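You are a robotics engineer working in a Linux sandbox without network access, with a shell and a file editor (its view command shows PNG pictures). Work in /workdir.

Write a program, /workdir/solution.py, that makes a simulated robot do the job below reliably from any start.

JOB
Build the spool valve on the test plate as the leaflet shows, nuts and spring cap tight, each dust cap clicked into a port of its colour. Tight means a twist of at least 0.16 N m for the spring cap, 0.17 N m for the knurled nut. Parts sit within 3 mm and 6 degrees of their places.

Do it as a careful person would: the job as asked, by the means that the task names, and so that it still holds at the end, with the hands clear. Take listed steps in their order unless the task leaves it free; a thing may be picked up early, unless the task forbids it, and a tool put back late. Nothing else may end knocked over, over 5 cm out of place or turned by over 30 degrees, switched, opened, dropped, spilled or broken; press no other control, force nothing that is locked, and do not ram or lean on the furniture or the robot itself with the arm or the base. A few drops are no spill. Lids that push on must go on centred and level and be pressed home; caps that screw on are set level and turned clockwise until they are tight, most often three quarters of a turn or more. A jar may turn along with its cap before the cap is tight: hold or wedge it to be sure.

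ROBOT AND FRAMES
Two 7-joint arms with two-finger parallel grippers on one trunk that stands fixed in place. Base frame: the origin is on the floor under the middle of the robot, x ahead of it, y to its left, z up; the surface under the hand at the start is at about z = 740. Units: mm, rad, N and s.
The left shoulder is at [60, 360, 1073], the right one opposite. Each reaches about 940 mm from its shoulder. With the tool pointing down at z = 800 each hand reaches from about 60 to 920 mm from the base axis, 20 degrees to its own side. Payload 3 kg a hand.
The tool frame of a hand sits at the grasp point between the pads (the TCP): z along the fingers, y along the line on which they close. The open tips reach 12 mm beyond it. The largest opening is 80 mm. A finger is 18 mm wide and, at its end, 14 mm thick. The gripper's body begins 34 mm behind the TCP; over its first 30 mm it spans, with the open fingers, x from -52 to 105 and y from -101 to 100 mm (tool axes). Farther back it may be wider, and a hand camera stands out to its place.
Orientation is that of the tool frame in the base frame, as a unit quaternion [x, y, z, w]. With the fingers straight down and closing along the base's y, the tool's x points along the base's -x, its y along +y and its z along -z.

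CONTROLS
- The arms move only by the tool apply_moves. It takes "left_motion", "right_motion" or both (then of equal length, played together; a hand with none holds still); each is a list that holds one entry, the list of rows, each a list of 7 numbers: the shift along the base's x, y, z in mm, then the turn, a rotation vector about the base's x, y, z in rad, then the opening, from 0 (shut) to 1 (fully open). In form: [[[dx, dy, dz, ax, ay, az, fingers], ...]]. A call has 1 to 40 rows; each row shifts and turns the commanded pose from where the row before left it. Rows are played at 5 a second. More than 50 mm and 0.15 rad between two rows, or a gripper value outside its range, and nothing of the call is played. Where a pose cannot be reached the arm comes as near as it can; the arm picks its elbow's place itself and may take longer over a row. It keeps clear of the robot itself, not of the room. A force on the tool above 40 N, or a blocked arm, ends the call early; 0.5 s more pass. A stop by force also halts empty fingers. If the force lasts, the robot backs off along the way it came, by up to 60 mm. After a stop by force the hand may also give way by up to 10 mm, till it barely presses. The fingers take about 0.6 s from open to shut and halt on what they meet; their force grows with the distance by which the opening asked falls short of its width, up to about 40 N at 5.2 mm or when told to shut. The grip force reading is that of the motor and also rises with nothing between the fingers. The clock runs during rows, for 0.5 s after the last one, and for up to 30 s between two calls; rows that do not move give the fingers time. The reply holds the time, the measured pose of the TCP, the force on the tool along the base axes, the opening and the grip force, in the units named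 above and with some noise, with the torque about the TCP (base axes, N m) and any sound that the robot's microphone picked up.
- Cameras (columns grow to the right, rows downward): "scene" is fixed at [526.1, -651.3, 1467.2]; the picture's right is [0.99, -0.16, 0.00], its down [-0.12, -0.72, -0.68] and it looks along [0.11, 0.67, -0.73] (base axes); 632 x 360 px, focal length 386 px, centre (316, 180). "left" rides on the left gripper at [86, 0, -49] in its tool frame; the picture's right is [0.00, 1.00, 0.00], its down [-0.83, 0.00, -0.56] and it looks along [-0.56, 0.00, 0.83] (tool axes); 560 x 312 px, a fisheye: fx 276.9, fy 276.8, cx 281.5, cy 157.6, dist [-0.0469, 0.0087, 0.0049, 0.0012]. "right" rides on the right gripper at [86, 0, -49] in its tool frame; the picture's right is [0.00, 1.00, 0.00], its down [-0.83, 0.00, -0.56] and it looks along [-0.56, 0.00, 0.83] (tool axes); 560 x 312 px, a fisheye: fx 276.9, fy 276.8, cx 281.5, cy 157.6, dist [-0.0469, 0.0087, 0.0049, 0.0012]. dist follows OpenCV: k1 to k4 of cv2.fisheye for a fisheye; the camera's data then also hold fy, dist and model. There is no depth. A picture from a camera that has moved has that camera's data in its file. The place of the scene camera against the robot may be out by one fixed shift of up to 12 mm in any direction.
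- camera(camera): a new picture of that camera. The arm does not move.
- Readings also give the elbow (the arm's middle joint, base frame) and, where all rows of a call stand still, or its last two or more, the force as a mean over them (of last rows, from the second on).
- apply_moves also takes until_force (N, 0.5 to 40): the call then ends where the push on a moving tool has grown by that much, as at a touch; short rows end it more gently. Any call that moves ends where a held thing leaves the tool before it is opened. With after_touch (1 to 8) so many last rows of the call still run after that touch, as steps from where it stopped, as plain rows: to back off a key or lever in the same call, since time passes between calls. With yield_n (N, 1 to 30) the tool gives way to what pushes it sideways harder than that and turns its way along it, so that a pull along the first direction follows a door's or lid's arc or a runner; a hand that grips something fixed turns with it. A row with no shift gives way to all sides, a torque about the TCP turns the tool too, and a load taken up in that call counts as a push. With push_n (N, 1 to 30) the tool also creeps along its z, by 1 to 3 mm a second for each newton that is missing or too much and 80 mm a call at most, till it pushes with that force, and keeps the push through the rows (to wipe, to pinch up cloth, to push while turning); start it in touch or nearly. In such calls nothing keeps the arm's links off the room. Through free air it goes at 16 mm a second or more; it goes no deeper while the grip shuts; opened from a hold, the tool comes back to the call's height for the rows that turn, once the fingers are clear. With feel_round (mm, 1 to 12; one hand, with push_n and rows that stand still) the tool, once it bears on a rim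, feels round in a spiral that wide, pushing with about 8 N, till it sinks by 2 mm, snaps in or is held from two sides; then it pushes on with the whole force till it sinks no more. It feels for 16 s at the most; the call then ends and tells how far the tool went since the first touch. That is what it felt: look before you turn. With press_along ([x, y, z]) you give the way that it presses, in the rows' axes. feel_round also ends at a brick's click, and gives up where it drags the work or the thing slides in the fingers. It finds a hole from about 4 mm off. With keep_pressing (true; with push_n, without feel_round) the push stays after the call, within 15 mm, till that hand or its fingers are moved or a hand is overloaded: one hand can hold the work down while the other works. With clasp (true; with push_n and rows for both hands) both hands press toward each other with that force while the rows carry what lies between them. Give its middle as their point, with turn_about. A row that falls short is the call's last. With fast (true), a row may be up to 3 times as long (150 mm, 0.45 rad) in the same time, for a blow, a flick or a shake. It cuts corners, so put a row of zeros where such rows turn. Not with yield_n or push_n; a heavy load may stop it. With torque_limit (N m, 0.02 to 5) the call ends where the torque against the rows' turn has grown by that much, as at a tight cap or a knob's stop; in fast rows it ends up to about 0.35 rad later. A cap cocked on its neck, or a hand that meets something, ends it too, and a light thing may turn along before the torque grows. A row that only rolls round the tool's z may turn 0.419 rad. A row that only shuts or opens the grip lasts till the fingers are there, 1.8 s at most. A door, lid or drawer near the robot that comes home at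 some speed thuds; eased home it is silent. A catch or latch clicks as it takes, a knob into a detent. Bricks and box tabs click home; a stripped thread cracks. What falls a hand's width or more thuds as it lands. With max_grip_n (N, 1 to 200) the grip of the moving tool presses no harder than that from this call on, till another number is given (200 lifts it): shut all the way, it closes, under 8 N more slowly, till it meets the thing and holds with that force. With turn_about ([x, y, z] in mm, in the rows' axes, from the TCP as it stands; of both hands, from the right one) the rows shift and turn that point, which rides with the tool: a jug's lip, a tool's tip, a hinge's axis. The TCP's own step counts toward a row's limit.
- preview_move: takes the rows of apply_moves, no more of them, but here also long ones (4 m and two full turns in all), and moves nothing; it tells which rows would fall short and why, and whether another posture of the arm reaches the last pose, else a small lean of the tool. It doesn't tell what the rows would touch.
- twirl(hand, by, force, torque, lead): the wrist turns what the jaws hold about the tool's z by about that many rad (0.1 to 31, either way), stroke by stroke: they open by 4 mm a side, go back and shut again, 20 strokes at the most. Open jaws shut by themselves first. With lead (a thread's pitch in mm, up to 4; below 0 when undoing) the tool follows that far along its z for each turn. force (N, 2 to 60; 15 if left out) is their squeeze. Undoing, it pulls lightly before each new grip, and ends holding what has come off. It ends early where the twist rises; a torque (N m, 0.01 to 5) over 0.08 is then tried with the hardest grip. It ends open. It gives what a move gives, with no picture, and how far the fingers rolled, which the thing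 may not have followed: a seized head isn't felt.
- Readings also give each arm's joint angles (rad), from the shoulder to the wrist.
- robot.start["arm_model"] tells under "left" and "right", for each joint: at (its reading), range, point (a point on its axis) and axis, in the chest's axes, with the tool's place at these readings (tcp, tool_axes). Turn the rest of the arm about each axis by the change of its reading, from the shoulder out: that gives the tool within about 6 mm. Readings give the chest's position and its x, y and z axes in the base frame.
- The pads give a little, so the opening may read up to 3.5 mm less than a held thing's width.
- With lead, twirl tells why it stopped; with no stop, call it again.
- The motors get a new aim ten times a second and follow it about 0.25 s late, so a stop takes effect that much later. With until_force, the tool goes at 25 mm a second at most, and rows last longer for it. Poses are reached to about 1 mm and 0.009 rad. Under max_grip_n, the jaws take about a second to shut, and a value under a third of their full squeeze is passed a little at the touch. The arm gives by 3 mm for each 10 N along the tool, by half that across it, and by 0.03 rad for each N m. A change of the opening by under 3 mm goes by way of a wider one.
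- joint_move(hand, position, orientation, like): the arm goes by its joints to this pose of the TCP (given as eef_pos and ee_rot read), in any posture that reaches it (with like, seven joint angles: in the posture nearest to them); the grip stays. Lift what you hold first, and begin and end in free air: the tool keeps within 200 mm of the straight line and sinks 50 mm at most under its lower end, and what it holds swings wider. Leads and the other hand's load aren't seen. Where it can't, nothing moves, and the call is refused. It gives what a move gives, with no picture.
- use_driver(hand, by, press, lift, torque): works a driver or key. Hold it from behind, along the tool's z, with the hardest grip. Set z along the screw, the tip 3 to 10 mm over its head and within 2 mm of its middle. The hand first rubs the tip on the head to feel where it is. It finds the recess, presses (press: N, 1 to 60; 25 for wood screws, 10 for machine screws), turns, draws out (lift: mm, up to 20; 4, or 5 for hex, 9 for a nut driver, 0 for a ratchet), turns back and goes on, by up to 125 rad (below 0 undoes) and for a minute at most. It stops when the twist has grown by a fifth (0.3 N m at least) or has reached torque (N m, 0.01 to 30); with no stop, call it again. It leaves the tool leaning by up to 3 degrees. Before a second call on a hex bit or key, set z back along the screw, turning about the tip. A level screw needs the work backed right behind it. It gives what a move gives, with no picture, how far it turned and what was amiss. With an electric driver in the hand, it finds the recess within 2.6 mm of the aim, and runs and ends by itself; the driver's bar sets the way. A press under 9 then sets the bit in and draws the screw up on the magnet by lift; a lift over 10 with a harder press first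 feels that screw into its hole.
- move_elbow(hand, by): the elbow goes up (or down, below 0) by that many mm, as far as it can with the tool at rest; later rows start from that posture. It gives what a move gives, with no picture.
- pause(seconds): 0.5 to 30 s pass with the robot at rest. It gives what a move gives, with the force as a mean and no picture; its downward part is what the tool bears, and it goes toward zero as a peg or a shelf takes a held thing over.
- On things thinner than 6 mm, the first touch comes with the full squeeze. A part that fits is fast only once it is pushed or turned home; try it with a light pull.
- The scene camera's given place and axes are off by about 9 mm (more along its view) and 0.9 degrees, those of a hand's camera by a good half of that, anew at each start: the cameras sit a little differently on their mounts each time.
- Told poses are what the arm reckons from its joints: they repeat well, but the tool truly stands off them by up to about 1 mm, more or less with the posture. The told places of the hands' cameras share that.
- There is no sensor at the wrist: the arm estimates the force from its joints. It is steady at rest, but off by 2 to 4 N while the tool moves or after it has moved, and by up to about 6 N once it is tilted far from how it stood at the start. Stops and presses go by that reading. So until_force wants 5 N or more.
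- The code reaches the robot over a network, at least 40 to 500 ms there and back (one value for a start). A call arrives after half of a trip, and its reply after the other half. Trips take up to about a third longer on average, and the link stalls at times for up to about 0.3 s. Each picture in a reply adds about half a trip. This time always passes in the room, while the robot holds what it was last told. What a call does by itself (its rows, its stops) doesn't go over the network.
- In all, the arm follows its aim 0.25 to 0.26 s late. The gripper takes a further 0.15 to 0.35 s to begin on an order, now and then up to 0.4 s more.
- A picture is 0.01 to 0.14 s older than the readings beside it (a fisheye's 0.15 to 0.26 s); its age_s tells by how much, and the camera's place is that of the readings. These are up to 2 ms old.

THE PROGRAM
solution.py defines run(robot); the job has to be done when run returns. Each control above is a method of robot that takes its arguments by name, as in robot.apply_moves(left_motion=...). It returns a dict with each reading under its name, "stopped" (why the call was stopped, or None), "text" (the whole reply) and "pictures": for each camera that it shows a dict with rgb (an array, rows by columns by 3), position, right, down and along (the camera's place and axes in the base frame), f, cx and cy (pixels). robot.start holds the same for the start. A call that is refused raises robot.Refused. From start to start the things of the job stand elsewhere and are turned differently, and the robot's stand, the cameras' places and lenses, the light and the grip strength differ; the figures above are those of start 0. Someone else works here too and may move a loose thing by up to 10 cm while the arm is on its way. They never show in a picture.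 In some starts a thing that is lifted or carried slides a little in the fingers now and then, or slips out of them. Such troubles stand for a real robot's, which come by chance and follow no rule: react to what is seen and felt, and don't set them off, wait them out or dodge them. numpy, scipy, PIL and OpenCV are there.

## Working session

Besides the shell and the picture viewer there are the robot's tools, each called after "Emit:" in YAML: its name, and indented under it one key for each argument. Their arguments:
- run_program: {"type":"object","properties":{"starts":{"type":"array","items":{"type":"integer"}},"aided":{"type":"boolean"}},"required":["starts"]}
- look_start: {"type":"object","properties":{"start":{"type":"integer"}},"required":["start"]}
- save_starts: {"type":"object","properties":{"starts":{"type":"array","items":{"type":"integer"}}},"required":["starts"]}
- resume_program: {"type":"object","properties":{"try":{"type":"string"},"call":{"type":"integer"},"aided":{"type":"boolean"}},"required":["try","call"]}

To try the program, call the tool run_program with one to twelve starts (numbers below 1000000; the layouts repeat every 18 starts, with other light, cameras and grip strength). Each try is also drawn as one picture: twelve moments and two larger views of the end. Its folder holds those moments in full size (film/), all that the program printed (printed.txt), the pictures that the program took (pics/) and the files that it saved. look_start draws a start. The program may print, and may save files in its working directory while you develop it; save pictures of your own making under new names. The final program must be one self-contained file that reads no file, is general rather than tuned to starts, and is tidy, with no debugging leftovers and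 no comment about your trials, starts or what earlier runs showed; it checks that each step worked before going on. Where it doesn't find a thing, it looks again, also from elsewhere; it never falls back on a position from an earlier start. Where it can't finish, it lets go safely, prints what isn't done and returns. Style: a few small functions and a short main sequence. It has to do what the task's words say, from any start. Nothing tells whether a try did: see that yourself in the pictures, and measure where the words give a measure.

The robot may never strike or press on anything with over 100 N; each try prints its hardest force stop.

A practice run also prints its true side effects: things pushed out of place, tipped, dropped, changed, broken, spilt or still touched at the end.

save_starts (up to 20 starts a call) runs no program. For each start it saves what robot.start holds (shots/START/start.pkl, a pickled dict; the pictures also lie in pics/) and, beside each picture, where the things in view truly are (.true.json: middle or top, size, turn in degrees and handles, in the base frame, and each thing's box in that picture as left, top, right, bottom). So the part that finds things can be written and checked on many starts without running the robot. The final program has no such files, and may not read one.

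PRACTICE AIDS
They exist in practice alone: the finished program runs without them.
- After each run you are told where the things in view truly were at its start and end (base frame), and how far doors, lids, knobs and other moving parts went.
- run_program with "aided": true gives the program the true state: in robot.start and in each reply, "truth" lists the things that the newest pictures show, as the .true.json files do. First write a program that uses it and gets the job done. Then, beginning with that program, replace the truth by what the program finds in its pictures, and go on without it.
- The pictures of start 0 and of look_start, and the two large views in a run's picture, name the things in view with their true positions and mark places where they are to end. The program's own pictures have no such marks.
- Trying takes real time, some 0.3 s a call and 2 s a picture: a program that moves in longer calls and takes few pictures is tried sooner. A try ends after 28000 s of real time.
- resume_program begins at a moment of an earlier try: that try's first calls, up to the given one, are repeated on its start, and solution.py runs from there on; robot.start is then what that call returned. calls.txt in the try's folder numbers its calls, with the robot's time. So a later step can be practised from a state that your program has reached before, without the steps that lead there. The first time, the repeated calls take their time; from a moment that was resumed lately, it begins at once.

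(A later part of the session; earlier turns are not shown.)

```bash
cd /workdir && wc -l src/*.py && cat src/a_shapes.py src/b_vision.py
```

```text
  184 src/a_shapes.py
  339 src/b_vision.py
  250 src/c_arm.py
  193 src/d_cell.py
  200 src/e_plan.py
  228 src/f_handle.py
  101 src/g_job.py
 1495 total
"""Build the spool valve on its test plate, with two arms and their hand cameras.

Lengths are in mm, yaw and pitch in degrees. The origin of a part is the middle of its foot; that of
the plate is the valve's axis on its top face, with the ports on the side of negative x.
"""
import contextlib
import functools
import itertools
import re
from collections import Counter, namedtuple

import cv2
import numpy as np
from scipy.optimize import least_squares
from scipy.spatial.transform import Rotation as Rot

TABLE = 740.0
UP = np.array([0.0, 0.0, 1.0])
RNG = np.random.default_rng(0)
cv2.setNumThreads(1)


class Trouble(Exception):
    """A step did not work."""


# ---------------------------------------------------------------- shapes

Solid = namedtuple('Solid', 'round mid half')
Kind = namedtuple('Kind', 'solids rings colour grip', defaults=(None,))


def cylinder(r, z0, z1, x=0, y=0):
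    return Solid(True, np.array([x, y, (z0 + z1) / 2]), np.array([r, r, (z1 - z0) / 2]))


def box(x0, x1, y0, y1, z0, z1):
    low, high = np.sort([[x0, y0, z0], [x1, y1, z1]], axis=0)
    return Solid(False, (low + high) / 2, (high - low) / 2)


PORTS = [('red', 75), ('yellow', 25), ('yellow', -25), ('green', -75)]
PORT_X, STUD_Y = -70, 58
DUST_CAP = [cylinder(9.7, 9, 22), cylinder(5.7, 0, 9)]

# Rings are further round edges (x, y, z, r); grip is the height of the TCP over the foot.
KINDS = {
    'plate': Kind([box(-97.4, 37.4, -104.7, 104.7, -25, 0), box(-41, -19, -127, 127, -25, -19)]
                  + [cylinder(4, 0, 19, 0, y) for y in (STUD_Y, -STUD_Y)]
                  + [cylinder(5, -19, -16, -30, y) for y in (116, -116)],
                  [(PORT_X, y, 0, 13.45) for _, y in PORTS], 'slate'),
    'leaflet': Kind([box(0, 150, -210, 210, 0, 328)], [], 'table'),
    'walls': Kind([box(-500, 600, 625, 700, -25, 900), box(455, 600, -700, 700, -25, 900)], [], None),
    'holder': Kind([box(-25, 25, -100, 100, 0, 20)], [], 'white'),
    'body': Kind([box(-22, 22, -22, 22, 8, 68), box(-22, 22, -72, 72, 0, 8), cylinder(17.7, 68, 77.5)],
                 [(0, STUD_Y, 8, 4.3), (0, -STUD_Y, 8, 4.3), (0, 0, 78, 14.5)], 'blue', 60),
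    'nut': Kind([cylinder(12.2, 4, 16), cylinder(9, 0, 4)], [(0, 0, 16, 4.2)], 'brass', 17.5),
    'sleeve': Kind([cylinder(13.8, 0.5, 87.5)], [(0, 0, 88, 11.5)], 'bronze', 88),
    'spool': Kind([cylinder(11, 1, 99)], [(0, 0, 100, 5)] + [(0, 0, z, 11) for z in (24, 32, 62, 70, 78, 84)],
                  'polished', 101),
    'seat': Kind([cylinder(14.4, 0, 11), cylinder(6.3, 11, 18.5)], [], 'black', 14.5),
    'spring': Kind([cylinder(9.9, 0.5, 25.7)], [(0, 0, 26, 7)], 'wire', 22),
    'cap': Kind([cylinder(21.5, 0, 68)], [(0, 0, 0, 18)], 'matt', 62),
    'red': Kind(DUST_CAP, [], 'red', 25),
    'yellow': Kind(DUST_CAP, [], 'yellow', 25),
    'green': Kind(DUST_CAP, [], 'green', 25),
}


def turned(yaw, pitch=0):
    return Rot.from_euler('ZY', np.stack(np.broadcast_arrays(yaw, pitch), -1), degrees=True)


def circle(n):
    a = np.arange(n) * 2 * np.pi / n
    return np.stack([np.cos(a), np.sin(a), 0 * a], -1)


def skin(solid, gap):
    """Points all over the surface of a solid, about gap apart."""
    counts = np.ceil(2 * solid.half / gap).astype(int) + 1
    grid = np.stack(np.meshgrid(*[np.linspace(-1, 1, n) for n in counts]), -1).reshape(-1, 3)
    grid = grid[np.abs(grid).max(1) == 1]
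    if solid.round:
        grid[:, :2] *= (np.abs(grid[:, :2]).max(1) / (np.hypot(*grid.T[:2]) + 1e-9))[:, None]
    return solid.mid + grid * solid.half


@functools.cache
def kind_skin(kind, gap):
    return np.vstack([skin(solid, gap) for solid in KINDS[kind].solids])


class Thing:
    """Solids at a place."""

    def __init__(self, kind, pos, rot=Rot.identity(), solids=None):
        self.kind, self.pos, self.rot = kind, np.array(pos, float), rot
        self.solids = solids or KINDS[kind].solids
        self.axes = rot.as_matrix()
        self.height = max(s.mid[2] + s.half[2] for s in self.solids)
        self.width = 2 * self.solids[0].half[0]
        self.middle = self.world(UP * self.height / 2)
        self.extent = max(np.linalg.norm(np.abs(s.mid - UP * self.height / 2) + s.half) for s in self.solids)
        self.upright = self.axes[2, 2] > 0.995
        self.yaw = np.degrees(np.arctan2(-self.axes[0, 1], self.axes[1, 1]))

    def world(self, points):
        return np.asarray(points, float) @ self.axes.T + self.pos

    def local(self, points):
        return (points - self.pos) @ self.axes

    def skin(self, gap=8):
        return self.world(kind_skin(self.kind, gap))

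    def distance(self, points):
        """Distance of the points from the surface, below 0 inside."""
        points, least = self.local(points), np.inf
        for s in self.solids:
            x, y, z = np.moveaxis(np.abs(points - s.mid), -1, 0)
            side = [np.hypot(x, y) - s.half[0]] if s.round else [x - s.half[0], y - s.half[1]]
            d = np.array(side + [z - s.half[2]])
            least = np.minimum(least, np.sqrt((np.maximum(d, 0) ** 2).sum(0)) + np.minimum(d.max(0), 0))
        return least

    def outline(self, eye):
        """Points on the edges that are seen from the eye, and the edges' directions."""
        lines, rings = [], [(np.array(ring[:3]), ring[3]) for ring in KINDS[self.kind].rings]
        for s in self.solids:
            up, to_eye = UP * s.half[2], self.local(eye) - s.mid
            if s.round:
                rings += [(s.mid + up, s.half[0]), (s.mid - up, s.half[0])]
                aside = np.arccos(min(1, s.half[0] / np.hypot(*to_eye[:2])))
                for a in np.arctan2(to_eye[1], to_eye[0]) + np.array([aside, -aside]):
                    lines.append((s.mid + s.half * [np.cos(a), np.sin(a), 0], up))
            else:
                for k, signs in itertools.product(range(3), itertools.product((1, -1), repeat=2)):
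                    lines.append((s.mid + s.half * np.insert(signs, k, 0), s.half * np.eye(3)[k]))
        points, ways = [], []
        for mid, half in lines:
            n = int(np.clip(np.linalg.norm(half), 2, 24))
            points.append(mid + np.outer((2 * np.arange(n) + 1) / n - 1, half))
            ways.append(np.tile(half / np.linalg.norm(half), (n, 1)))
        for mid, r in rings:
            unit = circle(int(np.clip(3 * r, 16, 44)))
            points.append(mid + r * unit)
            ways.append(np.cross(UP, unit))
        points, ways = self.world(np.vstack(points)), np.vstack(ways) @ self.axes.T
        seen = ~hidden(points, eye, [self], -0.15)
        return points[seen], ways[seen]


def without(things, thing):
    return [t for t in things if t is not thing]


def turns_matter(thing):
    """Whether the thing looks different when it is turned about the vertical."""
    return not thing.solids[0].round or abs(thing.axes[2, 2]) < 0.995


def hidden(points, eye, things, margin=1.0):
    """Whether the line from each point to the eye runs through one of the things."""
    length = np.linalg.norm(eye - points, axis=1)
    ways = (eye - points) / length[:, None]
    blocked = np.zeros(len(points), bool)
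    for thing in things:
        along, todo = np.full(len(points), 0.7 + 2 * max(margin, 0)), np.flatnonzero(~blocked)
        for _ in range(30):
            d = thing.distance(points[todo] + ways[todo] * along[todo, None])
            blocked[todo[d < margin]] = True
            along[todo] += np.maximum(d, 1.5)
            todo = todo[(d >= margin) & (along[todo] < length[todo])]
            if not len(todo):
                break
    return blocked


def fingers(opening):
    """The solids of the two fingers, in the tool frame."""
    w = opening / 2
    return [box(-x, x, side * (w + y0), side * (w + y1), z0, z1) for side in (1, -1)
            for x, y0, y1, z0, z1 in ((9, 0, 14, -7, 12), (10, 2, 22, -20, -7), (11, 8, 28, -36, -20))]


# ---------------------------------------------------------------- vision

# Middle and spread of log brightness, log(red / green) and log(green / blue), against the table's.
COLOURS = {
    'slate': ([-0.55, -0.08, -0.17], [0.50, 0.05, 0.06]),
    'white': ([0.32, -0.04, -0.08], [0.28, 0.05, 0.05]), 'blue': ([-0.80, -0.42, -0.56], [0.90, 0.28, 0.28]),
    'brass': ([-0.40, 0.17, 0.36], [0.80, 0.09, 0.18]), 'bronze': ([-0.65, 0.21, 0.44], [0.70, 0.10, 0.15]),
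    'black': ([-1.30, -0.06, -0.14], [0.55, 0.08, 0.10]), 'polished': ([-0.40, 0.02, 0.07], [0.45, 0.05, 0.05]),
    'wire': ([-0.40, -0.03, -0.07], [0.90, 0.05, 0.05]), 'matt': ([0.05, -0.06, -0.13], [0.50, 0.05, 0.06]),
    'red': ([-0.55, 0.85, -0.06], [0.80, 0.38, 0.20]), 'yellow': ([-0.25, 0.16, 0.92], [0.80, 0.14, 0.38]),
    'green': ([-0.50, -0.68, 0.33], [0.80, 0.38, 0.25]), 'table': ([0.00, 0.00, 0.00], [0.80, 0.04, 0.05]),
}


class View:
    """A picture of a hand's fisheye camera."""

    def __init__(self, picture, arm, opening):
        self.picture, self.arm, self.cache, self.novel = picture, arm, {}, 1
        self.fingers = Thing('fingers', arm.pos, arm.rot, fingers(opening))
        log = np.log(cv2.GaussianBlur(picture['rgb'].astype(np.float32), (0, 0), 0.6) + 8)
        self.tones = np.dstack([log.mean(2), log[..., 0] - log[..., 1], log[..., 1] - log[..., 2]])
        self.size = np.array(log.shape[1::-1])
        self.lens = self.within(np.stack(np.meshgrid(*map(np.arange, self.size)), -1))
        self.mount(arm.mount)

    def mount(self, error):
        """Set the camera's place to the told one, corrected by a shift and a turn in its own axes."""
        u, _, v = np.linalg.svd(np.array([self.picture[k] for k in ('right', 'down', 'along')]).T)
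        self.eye = self.picture['position'] + u @ v @ error[:3]
        self.axes = u @ v @ Rot.from_rotvec(error[3:]).as_matrix()

    def project(self, points):
        p = self.picture
        x, y, z = np.moveaxis(((points - self.eye) @ self.axes).astype(points.dtype), -1, 0)
        r = np.sqrt(x * x + y * y) + 1e-6
        angle = np.arctan2(r, z)
        k, a2 = [float(k) for k in p['dist']], angle * angle
        scale = angle * (1 + a2 * (k[0] + a2 * (k[1] + a2 * (k[2] + a2 * k[3])))) / r
        return np.stack([float(p['f']) * scale * x + float(p['cx']), float(p['fy']) * scale * y + float(p['cy'])], -1)

    def within(self, pixels):
        return ((pixels > 3) & (pixels < self.size - 4)).all(-1) & (np.hypot(*(pixels - self.size / 2).T).T < 285)

    def likeness(self, colour):
        """How much each pixel is of that colour, from 0 to 1."""
        if colour == 'other':
            return 1 - self.likeness('table')
        if colour not in self.cache:
            middle, spread = np.float32(COLOURS[colour])
            alike = 1 / (1 + (((self.tones - self.arm.tone - middle) / spread) ** 2).sum(2) ** 3)
            if colour == 'wire':
                rough = cv2.GaussianBlur(np.hypot(*self.slopes(0.7))[..., 0], (0, 0), 2)
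                alike *= np.minimum(1, rough / 0.08)
            alike *= 1 if colour == 'table' else self.novel
            self.cache[colour] = np.maximum(alike, self.likeness('wire')) if colour == 'polished' else alike
        return self.cache[colour]

    def compare(self, first, parts):
        """From now on, see parts only where these were or where the first picture from here was different."""
        new, old, window = cv2.blur(self.tones, (3, 3)), cv2.blur(first.tones, (3, 3)), np.ones((5, 5))
        new -= np.median(new - old, axis=(0, 1))
        change = np.maximum(new - cv2.dilate(old, window), cv2.erode(old, window) - new)
        change = (change / np.float32([0.15, 0.05, 0.05])).max(2)
        self.novel = np.clip(cv2.dilate(change, window) + ~self.clear_of(parts), 0.1, 1)

    def slopes(self, blur):
        smooth = cv2.GaussianBlur(self.tones, (0, 0), blur)
        return [cv2.Sobel(smooth, -1, *way, ksize=1, scale=blur) for way in ((1, 0), (0, 1))]

    def clear_of(self, things):
        """Which pixels show none of the things."""
        mask = np.zeros(self.tones.shape[:2], np.uint8)
        for thing in things:
            for s in thing.solids:
                cuts = int(s.half[1] // 30) + 1
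                slab = skin(s._replace(half=s.half / [1, cuts, 1] + 1.5), max(6, s.half.max() / 6))
                for y in (2 * np.arange(cuts) + 1 - cuts) * s.half[1] / cuts:
                    pixels = self.project(np.maximum(thing.world(slab + [0, y, 0]), [-np.inf, -np.inf, TABLE]))
                    cv2.fillConvexPoly(mask, cv2.convexHull(np.round(pixels).astype(np.int32)), 1)
        return cv2.dilate(mask, np.ones((5, 5))) == 0

    def free(self, known):
        """How much each pixel tells about things not yet known: little where it shows a known one."""
        return np.float32((self.lens & self.clear_of([self.fingers])) * np.maximum(self.clear_of(known), 0.15))


def sample(image, pixels):
    return cv2.remap(image, pixels.astype(np.float32), None, cv2.INTER_LINEAR)


def probes(kind, up):
    """Groups of points in and round a thing whose axis points up by that much.
    Each has a colour, and how much that colour speaks for the thing there."""
    thing, colour = Thing(kind, [0, 0, 0]), KINDS[kind].colour
    r, top, main = thing.width / 2, thing.height, thing.solids[0]
    axis = np.outer([0.2, 0.4, 0.6, 0.8], UP * top)
    inner = np.vstack([main.mid + circle(5) * r * 0.6, main.mid + UP * main.half * [[0.6], [-0.6]]])
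    outer = np.vstack([circle(4) * (r + 7) + UP * top * 0.9, circle(5) * (r + 7) + UP * top * 0.3])
    if kind == 'plate':
        ports = [(circle(4) * 10.5 + [PORT_X, y, 0], name, 0.2) for name, y in PORTS]
        return ports + [(np.array([[x, y, 0] for x in (-90, -45, 25) for y in (-92, 0, 92)]), colour, 0.4)]
    if kind == 'leaflet':
        sheet = np.array([[0, y, z] for y in (-206, -195, -170, 170, 195, 206) for z in (4, 15, 45)])
        front = np.array([[-0.8 * d, y, -0.6 * d] for y in (-190, 0, 190) for d in (5, 15, 45)])
        end = np.array([[0, y, z] for y in (214, 225, 250) for z in (5, 20)])
        middle = np.array([[0, y, z] for y in (-120, -40, 40, 120) for z in (10, 40, 80)])
        return [(sheet, colour, -1.2), (middle, colour, -0.7), (front, colour, 0.7),
                (end, colour, 0.35), (end * [1, -1, 1], colour, 0.35)]
    if kind in ('holder', 'body'):
        flat = thing.solids[kind == 'body']
        sides = np.array([[x, y, 1] for x in (-1, 1) for y in (-1, -0.75, 0, 0.75, 1)])
        ends = [flat.half * [0, y, 1] + [0, y * d, 0] for y in (-1, 1) for d in (4, 12, 25)]
        inner = np.vstack([axis[1:], flat.mid + sides * (flat.half - [6, 4, 0])])
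        outer = flat.mid + np.vstack([sides * (flat.half + [8, -7, 0]), ends])
    elif kind == 'cap' and abs(up) > 0.7:
        inner, colour = np.vstack([circle(5) * 14, [0, 0, 0]]) + UP * top * (up > 0), colour if up > 0 else 'black'
    elif kind == 'cap':
        knurl = np.array([[-20, y, z] for y in (-9, 0, 9) for z in (47, 53, 59)])
        plain = knurl - UP * 38
        return [(np.vstack([knurl, plain]), colour, 1), (outer, colour, -0.6),
                (knurl, 'wire', 0.5), (plain, 'wire', -0.5)]
    elif kind == 'sleeve':
        inner = np.vstack([axis, circle(3) * 12.5 + UP * 82])
    elif kind == 'spool':
        inner = np.array([[0, y, z] for y in (-8, 0, 8) for z in (4, 27, 50, 73, 96)])
        return [(inner, colour, 0.9), (outer, colour, -0.5), (UP[None] * 100, 'green', 0.6)]
    groups = [(inner, colour, 1), (outer, colour, -0.7)]
    if kind in ('cap', 'spring'):
        groups += [(circle(8) * (r + 25) + UP * top / 2, 'other', -0.7)]
    return groups


def colour_score(groups, places, axes, views, masks):
    """How well the colours of the pictures suit the groups of probes at each of these poses."""
    score = 0
    for points, colour, weight in groups:
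        points = np.float32(points @ axes.transpose(0, 2, 1) + places[:, None])
        alike, seen = (0, 0.12) if weight > 0 else (0.01, 0.01)
        for view, mask in zip(views, masks):
            pixels, trust = view.project(points), np.minimum(1, 300 / np.linalg.norm(places - view.eye, axis=1)) ** 2
            free = sample(mask, pixels)
            alike = alike + trust * (free ** 3 * sample(view.likeness(colour), pixels)).mean(1)
            seen = seen + trust * free.mean(1)
        score = score + weight * alike / seen
    return score


def showing(thing, views, others):
    """How much the pictures have the thing's colours where it should be in sight, from 0 to 1."""
    alike, total = 0, 0.01
    for view, (points, colour, weight) in itertools.product(views, probes(thing.kind, thing.axes[2, 2])):
        points = thing.world(points)
        points = points[view.within(view.project(points)) & ~hidden(points, view.eye, [view.fingers, *others])]
        if weight > 0 and len(points):
            alike += weight * sample(view.likeness(colour), view.project(points)[None]).mean()
            total += weight
    return alike / total


def edge_score(thing, views, others, blur):
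    """A function that tells how well the pictures' edges suit the thing, after each of many small motions."""
    edges = []
    for view in views:
        points, ways = thing.outline(view.eye)
        pixels = view.project(points)
        across = (view.project(points + 0.1 * ways) - pixels)[:, ::-1] * [1, -1]
        seen = view.within(pixels) & ~hidden(points, view.eye, [view.fingers, *others])
        if seen.sum() > 8:
            across = across[seen] / (np.linalg.norm(across[seen], axis=1, keepdims=True) + 1e-9)
            edges.append((view, view.slopes(blur), points[seen] - thing.middle, np.float32(across)))

    def score(shifts, turns=np.eye(3)[None]):
        found = []
        for view, slopes, points, across in edges:
            pixels = view.project(np.float32(points @ turns.transpose(0, 2, 1) + (thing.middle + shifts)[:, None]))
            dx, dy = (sample(image, pixels) for image in slopes)
            slope = np.linalg.norm(dx * across[:, :1] + dy * across[:, 1:], axis=2)
            found.append(slope / (slope + 0.15))
        return np.hstack(found).mean(1) if found else np.zeros(len(shifts))
    return score


def motions(shift=(0, 0, 0), turn=(0, 0, 0), axes=np.eye(3)):
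    """Rows of shift and turn along these axes: the motions that a fit may try, each by about that much."""
    rows = np.zeros((6, 6))
    rows[:3, :3], rows[3:, 3:] = (axes * shift).T, (axes * np.radians(turn)).T
    return rows[rows.any(1)]


def fit(thing, views, moves, others=(), stay=0.004):
    """Move the thing till its edges lie on those of the pictures, at a cost for going far; gives it and the score."""
    others = [t for t in others if t.distance(thing.middle) < 300]
    count, spread, gone = len(moves), np.eye(len(moves)), 0
    sizes = np.linalg.norm(moves * np.repeat([1, max(thing.height, np.ptp(thing.skin(), axis=0).max()) / 2], 3), axis=1)
    for blur in (2, 1.2, 0.7):
        score, mean = edge_score(thing, views, others, blur), np.zeros(count)
        for step in range(5):
            tries = np.vstack([mean, RNG.multivariate_normal(mean, spread, (40 if step else 80) * count)])
            motion = tries @ moves
            scores = score(motion[:, :3], Rot.from_rotvec(motion[:, 3:]).as_matrix())
            best = tries[np.argsort(stay * ((gone + tries) ** 2).sum(1) - scores)[:6 * count]]
            spread = 0.5 * np.cov(best.T) + 0.5 * (best - mean).T @ (best - mean) / len(best)
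            mean = best[:3 * count].mean(0)
        shift, turn = (mean @ moves)[:3], Rot.from_rotvec((mean @ moves)[3:])
        thing = Thing(thing.kind, thing.middle + shift + turn.apply(thing.pos - thing.middle), turn * thing.rot)
        gone, spread = gone + mean, 2 * spread + np.diag(np.minimum(1, 0.3 * blur / sizes) ** 2)
    return thing, scores.max()


def sighting(thing, views, others, shift):
    """The thing as the pictures show it, within about that shift of where it is expected, or None."""
    seen, edges = fit(thing, views, motions(shift, [0, 0, 2 * turns_matter(thing)]), others)
    trace('   sighting', thing.kind, seen.pos - thing.pos, 'edges', edges, 'colour', showing(seen, views, others))  #dev
    return seen if edges + showing(seen, views, others) > 0.65 else None


def rests(kind):
    """The ways a thing can rest, as its pitch and the height of its origin or, on its side, of its middle."""
    thing = Thing(kind, [0, 0, 0])
    fixed = {'plate': [(0, 25)], 'holder': [(0, 0)], 'leaflet': [(36, 1)]}
    overturned = [] if kind in ('sleeve', 'spring') else [(180, thing.height)]
    leaning = [(pitch, thing.width / 2 + thing.height / 6) for pitch in (70, 110) if thing.height > 60]
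    leaning += {'seat': [(137, 11)], 'nut': [(51, 12)]}.get(kind, [])
    return fixed.get(kind, [(0, 0), (90, thing.width / 2)] + overturned + leaning)


def ground(places, known):
    """The height of what a thing would stand on at these places."""
    heights = np.full(len(places), TABLE)
    for thing in known:
        if thing.kind in ('plate', 'holder', 'body') and thing.upright:
            for s in thing.solids:
                over = (np.abs(thing.local(places) - s.mid)[:, :2] < s.half[:2] + (3 if s.round else 0)).all(1)
                heights = np.maximum(heights, over * thing.world(s.mid + s.half * UP)[2])
    return heights


def score_of(option):
    return option[0]


def unsupported(thing, known):
    """By how much, beyond what may be error, the thing hangs in the air or sticks in something."""
    points = thing.skin(4)
    gap = min([points[:, 2].min() - TABLE] + [other.distance(points).min() for other in known])
    return max(0, abs(gap) - 1.5)


def guesses(kind, rest, views, masks, known, area):
    """The few distinct poses in the area that suit the colours best, as (score, thing)."""
    (pitch, lift), groups = rest, probes(kind, np.cos(np.radians(rest[0])))
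    middle = Thing(kind, [0, 0, 0]).middle
    large, sideways = kind in ('plate', 'leaflet', 'holder'), 0 < pitch < 180 and kind != 'leaflet'

    def rate(spots):
        axes = turned(spots[:, 2], pitch).as_matrix()
        places = np.c_[spots[:, :2], ground(spots, known) + lift] - axes @ middle * sideways
        room = np.min([t.distance(places + axes @ middle) for t in known] + [np.full(len(spots), 99)], axis=0)
        return colour_score(groups, places, axes, views, masks) - (room < 5), places

    turn = 45 if kind == 'leaflet' else 360
    low, high = np.c_[area, [-turn, turn]]
    spots = RNG.uniform(low, high, (int(np.clip(np.prod((high - low)[:2]) / 40, 400, 15000)), 3))
    spots, found = spots[np.argsort(-rate(spots)[0])], []
    while len(found) < (6 if large else 4) and len(spots):
        best = spots[0]
        spots = spots[np.linalg.norm((spots - best)[:, :2], axis=1) > 30]
        for size in (30, 20, 12, 8, 5, 3, 1.5)[2 * (not large):]:
            steps = RNG.normal(0, size, (150, 3)) * [1, 1, 3 if sideways else 0.3 if large else 0.8]
            near = np.clip(np.vstack([best, best + steps]), low, high)
            scores, places = rate(near)
            best = near[scores.argmax()]
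        found.append((scores.max(), Thing(kind, places[scores.argmax()], turned(best[2], pitch))))
    return sorted(found, key=score_of, reverse=True)


def nearest_views(thing, views, count=5):
    views = [v for v in views if v.within(v.project(thing.middle))]
    return sorted(views, key=lambda v: np.linalg.norm(v.eye - thing.middle))[:count]


def around(point, radius):
    return point[:2] + np.array([[-radius], [radius]])


def swung(thing, angle):
    """The thing, turned about the vertical through its middle."""
    return Thing(thing.kind, thing.middle + turned(angle).apply(thing.pos - thing.middle), turned(angle) * thing.rot)


def find(kind, views, known, masks, area, close=False):
    """Poses that the pictures suggest for a thing of this kind in the area, as (score, thing), the best first.
    In close pictures, it is tried at all headings and also propped up at a slant."""
    def rated(colour, start, slant):
        turn = [slant * (kind == 'body'), slant, 7 * turns_matter(start) or slant]
        moves = motions([2, 2, slant / 3], turn, turned(start.yaw).as_matrix())
        thing, edges = fit(start, nearest_views(start, views), moves, known, 0)
        fitted = colour_score(probes(kind, thing.axes[2, 2]), thing.pos[None], thing.axes[None], views, masks)[0]
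        detail('   option', kind, rest[0], thing.middle, round(thing.yaw), round((colour + fitted) / 4, 2), round(edges, 2), slant, np.degrees(np.arccos(thing.axes[2, 2].clip(-1, 1))).round())  #dev
        dot_due = (kind == 'spool') * thing.axes[2, 2]
        doubt = 0.05 * bool(slant) + 0.03 * unsupported(thing, known) + 0.08 * dot_due
        return (colour + fitted) / 4 + edges - doubt, thing

    found = []
    for view in views:
        view.cache.clear()
    for rest in rests(kind):
        options = guesses(kind, rest, views, masks, known, area)
        if kind in ('plate', 'leaflet'):
            return [option for option in options if option[0] > 0.45]
        (most, best), slant = options[0], 6 * (rest[0] in (70, 110))
        options = [(colour, guess) for colour, guess in options if colour > max(0.2, 0.7 * most)]
        if close and options and turns_matter(best):
            options += [(most, swung(best, angle)) for angle in range(45, 360, 45)]
        options = sorted((rated(colour, guess, slant) for colour, guess in options), key=score_of, reverse=True)
        found += options + [rated(most, thing, 12) for _, thing in options[:2] if close]
        found.sort(key=score_of, reverse=True)
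        if found and found[0][0] > 0.6:
            area = around(found[0][1].middle, 60)
    return [option for option in found if option[0] > 0.42]


def ring_pixel(view, centre):
    """Where the middle of the port's ring that lies near this point is in the picture, or None."""
    steps = np.arange(-70, 71) / 2
    grid = np.dstack([*np.meshgrid(steps, steps), np.zeros((141, 141))])
    tones = sample(view.tones, view.project(centre + grid)) - view.arm.tone - COLOURS['slate'][0]
    outside = np.float32(np.linalg.norm(grid[37:-37, 37:-37], axis=2) - 13.45)
    match = cv2.matchTemplate(np.float32(np.hypot(tones[..., 1], tones[..., 2])), np.clip(-outside, -1, 1),
                              cv2.TM_CCOEFF_NORMED, mask=np.float32(np.abs(outside) < 3))
    match = np.nan_to_num(match, posinf=0)
    weights = np.maximum(match - match.max() + 0.04, 0)
    centre = centre + np.tensordot(weights, grid[33:-33, 33:-33], 2) / weights.sum()
    if match.max() > 0.85 and view.within(view.project(centre + 16 * circle(8))).all():
        return view.project(centre)
    return None
```

```bash
cd /workdir && cat src/c_arm.py src/d_cell.py
```

```text
# ---------------------------------------------------------------- arms

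class Pose(namedtuple('Pose', 'pos yaw pitch')):
    """A pose of the TCP with the fingers closing level. At yaw 0 the camera is on the robot's side;
    a pitch above 0 lowers it."""

    @property
    def rot(self):
        return turned(self.yaw, 180 - self.pitch)

    @property
    def possible(self):
        return -56 < self.pitch < 46

    def shifted(self, by):
        return self._replace(pos=self.pos + by)

    def at_height(self, z):
        return self.shifted(UP * (z - self.pos[2]))


def from_hand(hand, held):
    """Where a thing is that is given in the tool frame of a pose or an arm."""
    return Thing(held.kind, hand.pos + hand.rot.apply(held.pos), hand.rot * held.rot)


def in_hand(hand, thing):
    return Thing(thing.kind, hand.rot.inv().apply(thing.pos - hand.pos), hand.rot.inv() * thing.rot)


def squarely(held):
    """Whether the fingers have the thing across its width, so that they cannot turn it as they shut."""
    x, y, z = np.abs(held.axes[1])
    return z < 0.1 and (held.solids[0].round or min(x, y) < 0.1)


def opening_for(held):
    """The opening in which the fingers go past the thing."""
    x, y, z = held.skin(3).T
    between = (np.abs(x) < 11) & (np.abs(z + 4) < 16)
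    return min(80, 9 + round(held.width if squarely(held) else 2 * np.abs(y[between]).max(initial=0)))


def profile(corners, half_width):
    """Points on a surface that runs through these corners (x, z) and is that wide to either side."""
    line = np.vstack([np.linspace(a, b, int(np.hypot(*np.subtract(a, b)) // 8) + 2)
                      for a, b in zip(corners, corners[1:])])
    return np.array([[x, y, z] for x, z in line for y in np.linspace(-half_width, half_width, half_width // 4 + 2)])


PALM = profile([(-31, -100), (-18, -34), (18, -34), (31, -100)], 101)
SIDE_BOX = profile([(-53, -85), (-53, -44), (-29, -44)], 16)
CAMERA = profile([(30, -95), (72, -76), (75, -57), (93, -47), (111, -70)], 13)
FLANGE = np.vstack([circle(32) * 45 - UP * z for z in (105, 125, 150)])
GRIPPER = np.vstack([PALM, SIDE_BOX, CAMERA, FLANGE])
HIGH = 990


@functools.cache
def hand_skin(opening):
    return np.vstack([GRIPPER] + [skin(s, 5) for s in fingers(opening)])


def wrap(angle, middle=0):
    return (angle - middle + 180) % 360 - 180 + middle


class Arm:
    """One arm, with its camera's calibration and the thing that it holds."""

    def __init__(self, cell, name, side):
        self.cell, self.name, self.side = cell, name, side
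        self.shoulder = np.array([60, 360 * side, 1073])
        self.home = Pose(np.array([400.0, 390 * side, 1060]), 0, 0)
        self.mount, self.tone, self.plate = np.zeros(6), None, None
        self.opening, self.held = 80, None

    def read(self, name):
        return np.array(self.cell.reading[f'{self.name}_{name}'], float)

    @property
    def pos(self):
        return self.read('eef_pos')

    @property
    def rot(self):
        return Rot.from_quat(self.read('ee_rot'))

    @property
    def pose(self):
        x, y, z = self.rot.as_matrix().T
        return Pose(self.pos, np.degrees(np.arctan2(-y[0], y[1])), np.degrees(np.arctan2(-x[2], -z[2])))

    def roll(self, pose):
        """How far the last joint stands from the middle of its range, which is 164 degrees either way."""
        x, y, _ = pose.pos - self.shoulder
        return wrap(pose.yaw - np.degrees(np.arctan2(y, x)) + 45 * self.side)

    def wrist(self, pose):
        along = pose.rot.apply(UP)
        flange = pose.pos - 207 * along
        back = np.cross(along, np.cross(self.shoulder - flange, along))
        return flange + 88 * back / np.linalg.norm(back)

    def spare_reach(self, pose):
        return 712 - np.linalg.norm(self.wrist(pose) - self.shoulder)

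    def within_reach(self, pose):
        inward = (self.shoulder - pose.pos) * [1, 1, 0]
        return pose.shifted(inward / np.linalg.norm(inward) * 1.1 * max(0, 25 - self.spare_reach(pose)))

    def strain(self, pose):
        """By about how many degrees the tool leans farther out than the forearm; the wrist bends little that way."""
        reach = (self.wrist(pose) - self.shoulder) * [1, 1, 0]
        length = np.linalg.norm(reach)
        return max(0, np.degrees(np.arcsin(pose.rot.apply(UP) @ reach / length)) - (length - 330) / 8)

    def effort(self, pose):
        """What speaks against working in this pose; infinite where the arm cannot."""
        spare = min(self.spare_reach(pose), self.spare_reach(pose.shifted(UP * 90)))
        roll, across = abs(self.roll(pose)), np.linalg.norm((pose.pos - self.home.pos * [1, -1, 1])[:2])
        if spare < 8 or roll > 156 or across < 270 or self.strain(pose) > 21:
            return np.inf
        return ((roll / 110) ** 4 + (roll / 150) ** 2 + max(0, 1 - spare / 50) + self.strain(pose) / 12
                + max(0, -self.side * pose.pos[1]) / 200)

    def gaps(self, pose, opening, things, held=None):
        """How near the hand, the wrist and what the hand holds come to the table and to each of the things."""
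        points = pose.pos + pose.rot.apply(np.vstack([hand_skin(opening)] + ([held.skin()] if held else [])))
        wrist = self.wrist(pose)
        bulge = 0.45 * np.cross(pose.rot.apply(UP), wrist - pose.pos)
        forearm = wrist + np.vstack([bulge, np.outer([0, 0.1, 0.2, 0.3], self.shoulder + 150 * UP - wrist)])
        gaps = [points[:, 2].min() - TABLE + 1]
        for thing in things:
            close = points[np.linalg.norm(points - thing.middle, axis=1) < thing.extent + 40]
            gaps.append(min(thing.distance(close).min(initial=40), thing.distance(forearm).min() - 95))
        return np.array(gaps)

    def between(self, start, goal, count):
        """Poses on the straight way, with the yaw turning the way that the last joint can."""
        turn = wrap(goal.yaw - start.yaw, self.roll(goal) - self.roll(start))
        shift, tilt = goal.pos - start.pos, goal.pitch - start.pitch
        return [Pose(start.pos + shift * t, start.yaw + turn * t, start.pitch + tilt * t)
                for t in np.arange(1, count + 1) / count]

    def rows(self, goals, step=48, at_least=1, angle=8):
        """Rows that lead from the measured pose through the goals."""
        rows, pose, rot = [], self.pose, self.rot
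        for goal in goals:
            end = self.between(pose, goal, 1)[0]
            turn = np.hypot(end.yaw - pose.yaw, end.pitch - pose.pitch)
            count = int(np.ceil(max(np.linalg.norm(goal.pos - pose.pos) / step, turn / angle, at_least)))
            for after in self.between(pose, goal, count):
                row = np.r_[after.pos - pose.pos, (after.rot * rot.inv()).as_rotvec()]
                cuts = int(np.linalg.norm(row[3:]) // 0.149) + 1
                rows += [[*row / cuts, self.opening / 80]] * cuts
                pose, rot = after, after.rot
        return rows

    def play(self, rows, **options):
        """Play the rows; gives why they were stopped, or None."""
        for first in range(0, len(rows), 40):
            motion = {f'{self.name}_motion': [np.array(rows[first:first + 40], float).tolist()]}
            if self.cell.call('apply_moves', **motion, **options)['stopped']:
                break
        return self.cell.reading['stopped']

    def move(self, *goals, step=48):
        stopped = self.play(self.rows(goals, step))
        if stopped or np.linalg.norm(self.pos - goals[-1].pos) > 12:
            raise Trouble(f'the {self.name} arm did not get to {goals[-1].pos.round()}: {stopped}')

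    def settle(self, goal):
        for _ in range(4):
            if np.linalg.norm((self.pos - goal.pos) * [1, 1, 0.5]) > 0.35 or abs(wrap(self.pose.yaw - goal.yaw)) > 0.3:
                self.move(goal, step=15)

    def free_height(self, pose, low, margin):
        """The lowest height of the pose, from that one up, at which everything is that far away."""
        for z in np.arange(low, 1150, 13):
            if self.gaps(pose.at_height(z), round(self.opening), self.cell.things, self.held).min() > margin:
                return z
        raise Trouble(f'there is no free way for the {self.name} arm')

    def route(self, *corners):
        """Poses through the corners, over what is in the way. A part stays low, so that it cannot fall far."""
        way = [corners[0]]
        for corner in corners[1:]:
            length = np.linalg.norm((corner.pos - way[-1].pos)[:2]) + 2 * abs(self.roll(corner) - self.roll(way[-1]))
            way += self.between(way[-1], corner, int(length // (20 if self.held else 45)) + 1)
        heights = [self.free_height(pose, TABLE + 9 - from_hand(pose.at_height(0), self.held).skin()[:, 2].min(), 9.5)
                   if self.held else self.free_height(pose, max(880, pose.pos[2]), 22) for pose in way]
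        return [pose.at_height(max(heights[max(0, k - 1):k + 2])) for k, pose in enumerate(way)]

    def carry(self, goal):
        """Take the held part to the goal, round things rather than over them."""
        if not self.lift():
            raise Trouble(f'the {self.held.kind} does not come along')
        bends = [goal.shifted(by) for by in np.vstack([circle(7) * 100, circle(7) * -200])]
        routes = [self.route(self.pose, bend, goal) for bend in [goal] + [b for b in bends if self.effort(b) < np.inf]]
        lowest = min(pose.pos[2] for route in routes for pose in route)
        self.move(*min(routes, key=lambda route: sum(pose.pos[2] - lowest + 10 for pose in route)), goal, step=22)

    def travel(self, goal):
        """Take the empty hand to the goal. It goes by the joints, high up, since that keeps the elbow on top."""
        if self.pos[2] < HIGH - 5:
            self.move(*self.route(self.pose, self.pose._replace(pos=np.maximum(self.pos, [520, -np.inf, HIGH]))))
        over = goal.at_height(max(HIGH, goal.pos[2]))
        x, y, _ = over.pos - 207 * over.rot.apply(UP) - self.shoulder
        out, last = np.hypot(x, y) - 540, np.radians(self.side * self.roll(over) - 45)
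        posture = [-self.side * np.arctan2(y, x), out / 330, 0, 2.2 - out / 390, 0, 1, last]
        with contextlib.suppress(Trouble):
            self.cell.call('joint_move', hand=self.name, position=over.pos.tolist(),
                           orientation=over.rot.as_quat().tolist(), like=np.array(posture).tolist())
        self.move(*self.route(self.pose, goal.at_height(max(self.pos[2], goal.pos[2]))), goal)

    def descend(self, depth, force, step=2.0):
        """Go straight down, at most that far; gives whether something was in the way."""
        count = max(1, int(np.ceil(depth / step)))
        return bool(self.play([[0, 0, -depth / count, 0, 0, 0, self.opening / 80]] * count, until_force=force))

    def lift(self):
        """Pull lightly at the held part; gives whether it comes along."""
        return self.holding() and not self.play([[0, 0, 3, 0, 0, 0, 0]] * 3, until_force=15) and self.holding()

    def rise(self, height):
        self.move(self.pose.shifted(UP * 9), step=5)
        self.move(self.pose.shifted(UP * (height - 9)), step=30)

    def holding(self):
        """Whether the fingers stand as far apart as the held thing is wide."""
        width = self.read('grip_width')
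        return abs(width - self.held.width + 0.7) < 3 if squarely(self.held) else width > 8

    def grip(self, opening, force=200):
        self.opening = opening
        self.play([[0] * 6 + [opening / 80]], max_grip_n=force)

    def look(self):
        self.cell.call('pause', seconds=0.5)
        picture = self.cell.robot.camera(camera=self.name)
        self.cell.record(self, picture)  #dev
        return View(picture['pictures'][self.name], self, self.read('grip_width'))

    def aim(self, target, yaw, pitch, distance):
        """The pose in which the camera sees the target in the middle of its picture."""
        pose = Pose(target, yaw, pitch)
        return pose.shifted(-pose.rot.apply(np.array([86, 0, -49]) + np.array([-0.563, 0, 0.827]) * distance))


# ---------------------------------------------------------------- what stands where

PARTS = ['body', 'sleeve', 'red', 'green', 'yellow', 'yellow', 'cap', 'spool', 'nut', 'nut', 'seat', 'spring']

# Areas to search, as two corners: in the base frame for the plate, and from the plate for the rest.
WITHIN_REACH = np.array([[400, -400], [900, 400]])
BENCH, BEHIND = np.array([[-370, -580], [260, 580]]), np.array([[60, -400], [400, 400]])


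class Cell:
    """The robot and what is known of the things before it."""

    def __init__(self, robot):
        self.robot, self.reading = robot, robot.start
        self.arms = [Arm(self, 'left', 1), Arm(self, 'right', -1)]
        self.fixed, self.loose, self.first_views = [], [], []
        self.clicked, self.failures = False, 0

    @property
    def things(self):
        return self.fixed + self.loose

    @property
    def plate(self):
        return self.fixed[0]

    @property
    def missing(self):
        known = Counter(thing.kind for thing in self.things + [arm.held for arm in self.arms] if thing)
        return list((Counter(['leaflet', 'holder'] + PARTS) - known).elements())

    def call(self, control, **arguments):
        try:
            self.reading = getattr(self.robot, control)(**arguments)
        except self.robot.Refused as refusal:
            raise Trouble(f'{control} was refused: {refusal}') from refusal
        self.clicked |= bool(re.search('heard:.*(snap|click)', self.reading['text']))
        self.logcall(control, arguments)  #dev
        return self.reading

    def move_both(self, *goals):
        count = max(len(arm.rows([goal])) for arm, goal in zip(self.arms, goals))
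        self.call('apply_moves', **{f'{arm.name}_motion': [np.array(arm.rows([goal], at_least=count)).tolist()]
                                    for arm, goal in zip(self.arms, goals)})

    def use(self, arm):
        """Send every other arm home, out of this one's way."""
        for other in without(self.arms, arm):
            if np.linalg.norm(other.pos - other.home.pos) > 30:
                other.travel(other.home)


def overview(cell, shift=0):
    """Pictures of the whole table from high above it."""
    views = []
    for arm in cell.arms:
        arm.opening = 80
        arm.move(arm.pose.shifted(UP * max(0, 1010 - arm.pos[2])))
    stations = [((450, 340, 0, -10), (450, -110, 0, -10)), ((690, 340, -15, -8), (690, -110, 0, -8)),
                ((690, 110, 0, -8), (690, -370, 15, -8)), ((450, 110, 0, -10), (450, -370, 0, -10)),
                ((735, 330, -75, -5), (735, -360, 75, -5))]
    for pair in stations:
        cell.move_both(*[Pose(np.array([x - shift, y - shift * 0.3, 990]), yaw + shift * 0.3, pitch)
                         for x, y, yaw, pitch in pair])
        views += [arm.look() for arm in cell.arms]
    cell.use(None)
    return views


def table_tone(views):
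    grid = np.dstack(np.meshgrid(np.arange(380, 800, 10), np.arange(-450, 420, 10))).reshape(1, -1, 2)
    grid = np.insert(np.float32(grid), 2, TABLE, axis=2)
    return np.median(np.vstack([sample(v.tones, v.project(grid))[v.within(v.project(grid))] for v in views]), axis=0)


def calibrate(arm, plate, views):
    """Work out how the camera sits on the hand, and where this arm has the plate, from the ports' rings."""
    cell, rings = arm.cell, np.array([[PORT_X, y, 0] for _, y in PORTS])
    cell.use(arm)
    for yaw, pitch, distance in ((0, -24, 200), (0, 12, 240), (50, 0, 220), (-45, 0, 220), (-95, -5, 220)):
        arm.travel(arm.within_reach(arm.aim(plate.world([-55, 0, 0]), plate.yaw + yaw * arm.side, pitch, distance)))
        views.append(arm.look())
    own = [v for v in views if v.arm is arm]

    def posed(x):
        arm.mount = x[:6] * np.repeat([1, 0.01], 3)
        arm.plate = Thing('plate', x[6:9], turned(x[9]))
        for view in own:
            view.mount(arm.mount)
        return arm.plate

    def errors(x):
        centres = posed(x).world(rings)
        misses = [(view.project(centres[k]) - pixel) * np.linalg.norm(centres[k] - view.eye) / 250
                  for view, k, pixel in seen]
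        return np.concatenate(misses + [x[:6] * np.repeat([0.1, 0.5], 3)])

    x = np.r_[np.zeros(6), plate.pos, plate.yaw]
    for _ in range(2):
        seen = [(v, k, ring_pixel(v, centre)) for k, centre in enumerate(posed(x).world(rings)) for v in own]
        seen = [sighting for sighting in seen if sighting[2] is not None]
        if len(seen) < 10:
            raise Trouble(f'the {arm.name} camera does not see the ports')
        solved = least_squares(errors, x, loss='soft_l1', f_scale=0.4)
        x = solved.x
        trace('calibrated', arm.name, len(seen), x, solved.fun[:-6].std())  #dev
    posed(x)


def views_of(cell, point, arm=None):
    """Pictures of a place from close by and from several sides."""
    arm, views = arm or min(cell.arms, key=lambda arm: np.linalg.norm(arm.shoulder - point)), []
    outward = np.degrees(np.arctan2(*(point - arm.shoulder)[1::-1]))
    cell.use(arm)
    for turn in (60, -40, -140):
        poses = [arm.within_reach(arm.aim(point, outward + turn * arm.side, 0, far)) for far in (160, 200, 250, 300)]
        poses = [pose for pose in poses if arm.gaps(pose, 80, cell.things).min() > 25]
        if poses:
            arm.travel(poses[0])
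            views.append(arm.look())
    return views


def free_masks(views, known, fallen):
    """The views' masks for a search. Once a part may have fallen, the plate's top and the flange are searched too."""
    known = [thing for thing in known if thing.kind != 'walls']
    fittings = {'plate': KINDS['plate'].solids[1:] + [cylinder(13.5, -1, 0, PORT_X, y) for _, y in PORTS],
                'body': KINDS['body'].solids[::2]}
    return [view.free([Thing(t.kind, t.pos, t.rot, fallen and fittings.get(t.kind)) for t in known]) for view in views]


def examine(cell, part):
    """Tell from close by how a loose part rests, if it is there at all."""
    views = views_of(cell, part.middle)
    cell.loose.remove(part)
    masks = free_masks(views, cell.things, True)
    found = find(part.kind, views, cell.things, masks, around(part.middle, 45), close=True)
    if found:
        cell.loose.append(found[0][1])
        cell.compare('examined', found[0][1], 'score', found[0][0], 'next', [(round(s, 2), round(t.axes[2, 2], 1), round(t.yaw)) for s, t in found[1:] if (t.rot * found[0][1].rot.inv()).magnitude() > 0.3][:2])  #dev
    else: trace('examined nothing', part.kind, part.middle)  #dev


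def locate_missing(cell, views, earlier=None):
    """Find what is missing in these pictures. Parts get a close look unless they plainly stand as expected."""
    doubtful = []
    for kind in cell.missing:
        area = cell.plate.pos[:2] + (BEHIND if kind == 'leaflet' else BENCH)
        found = find(kind, views, cell.things, free_masks(views, cell.things, earlier is not None), area)
        if found:
            score, thing = found[0]
            (cell.loose if kind in PARTS else cell.fixed).append(thing)
            plain = all(rival.upright for near, rival in found if near > score - 0.06)
            moved = earlier is not None and all(np.linalg.norm(old.pos - thing.pos) > 6 for old in earlier)
            doubtful += [thing] * (kind in PARTS and (moved or not plain))
            cell.compare('found', thing, score, plain, moved)  #dev
    for part in doubtful:
        examine(cell, part)


def survey(cell):
    """Find the plate, calibrate both cameras on it, and find everything else."""
    views = []
    for shift in (0, 60):
        views += overview(cell, shift)
        for arm in cell.arms:
            arm.tone = table_tone([v for v in views if v.arm is arm])
        found = find('plate', views, [], free_masks(views, [], False), WITHIN_REACH)
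        if found:
            break
    else:
        raise Trouble('the plate is not to be seen')
    cell.fixed, cell.first_views = [found[0][1]], list(views)
    for arm in cell.arms:
        calibrate(arm, cell.plate, views)
    place, rot = np.mean([arm.plate.pos for arm in cell.arms], axis=0), cell.arms[0].plate.rot
    cell.fixed = [Thing('plate', place, rot), Thing('walls', place, rot)]
    locate_missing(cell, views)


def take_stock(cell):
    """While something is missing, look over the table again, and then from elsewhere, and find all parts anew."""
    earlier, views = list(cell.loose), []
    for shift in (0, 60):
        if cell.missing:
            cell.use(None)
            views += overview(cell, shift)
            for view, first in zip(views, cell.first_views):
                view.compare(first, earlier)
            cell.loose.clear()
            locate_missing(cell, views, earlier)
```

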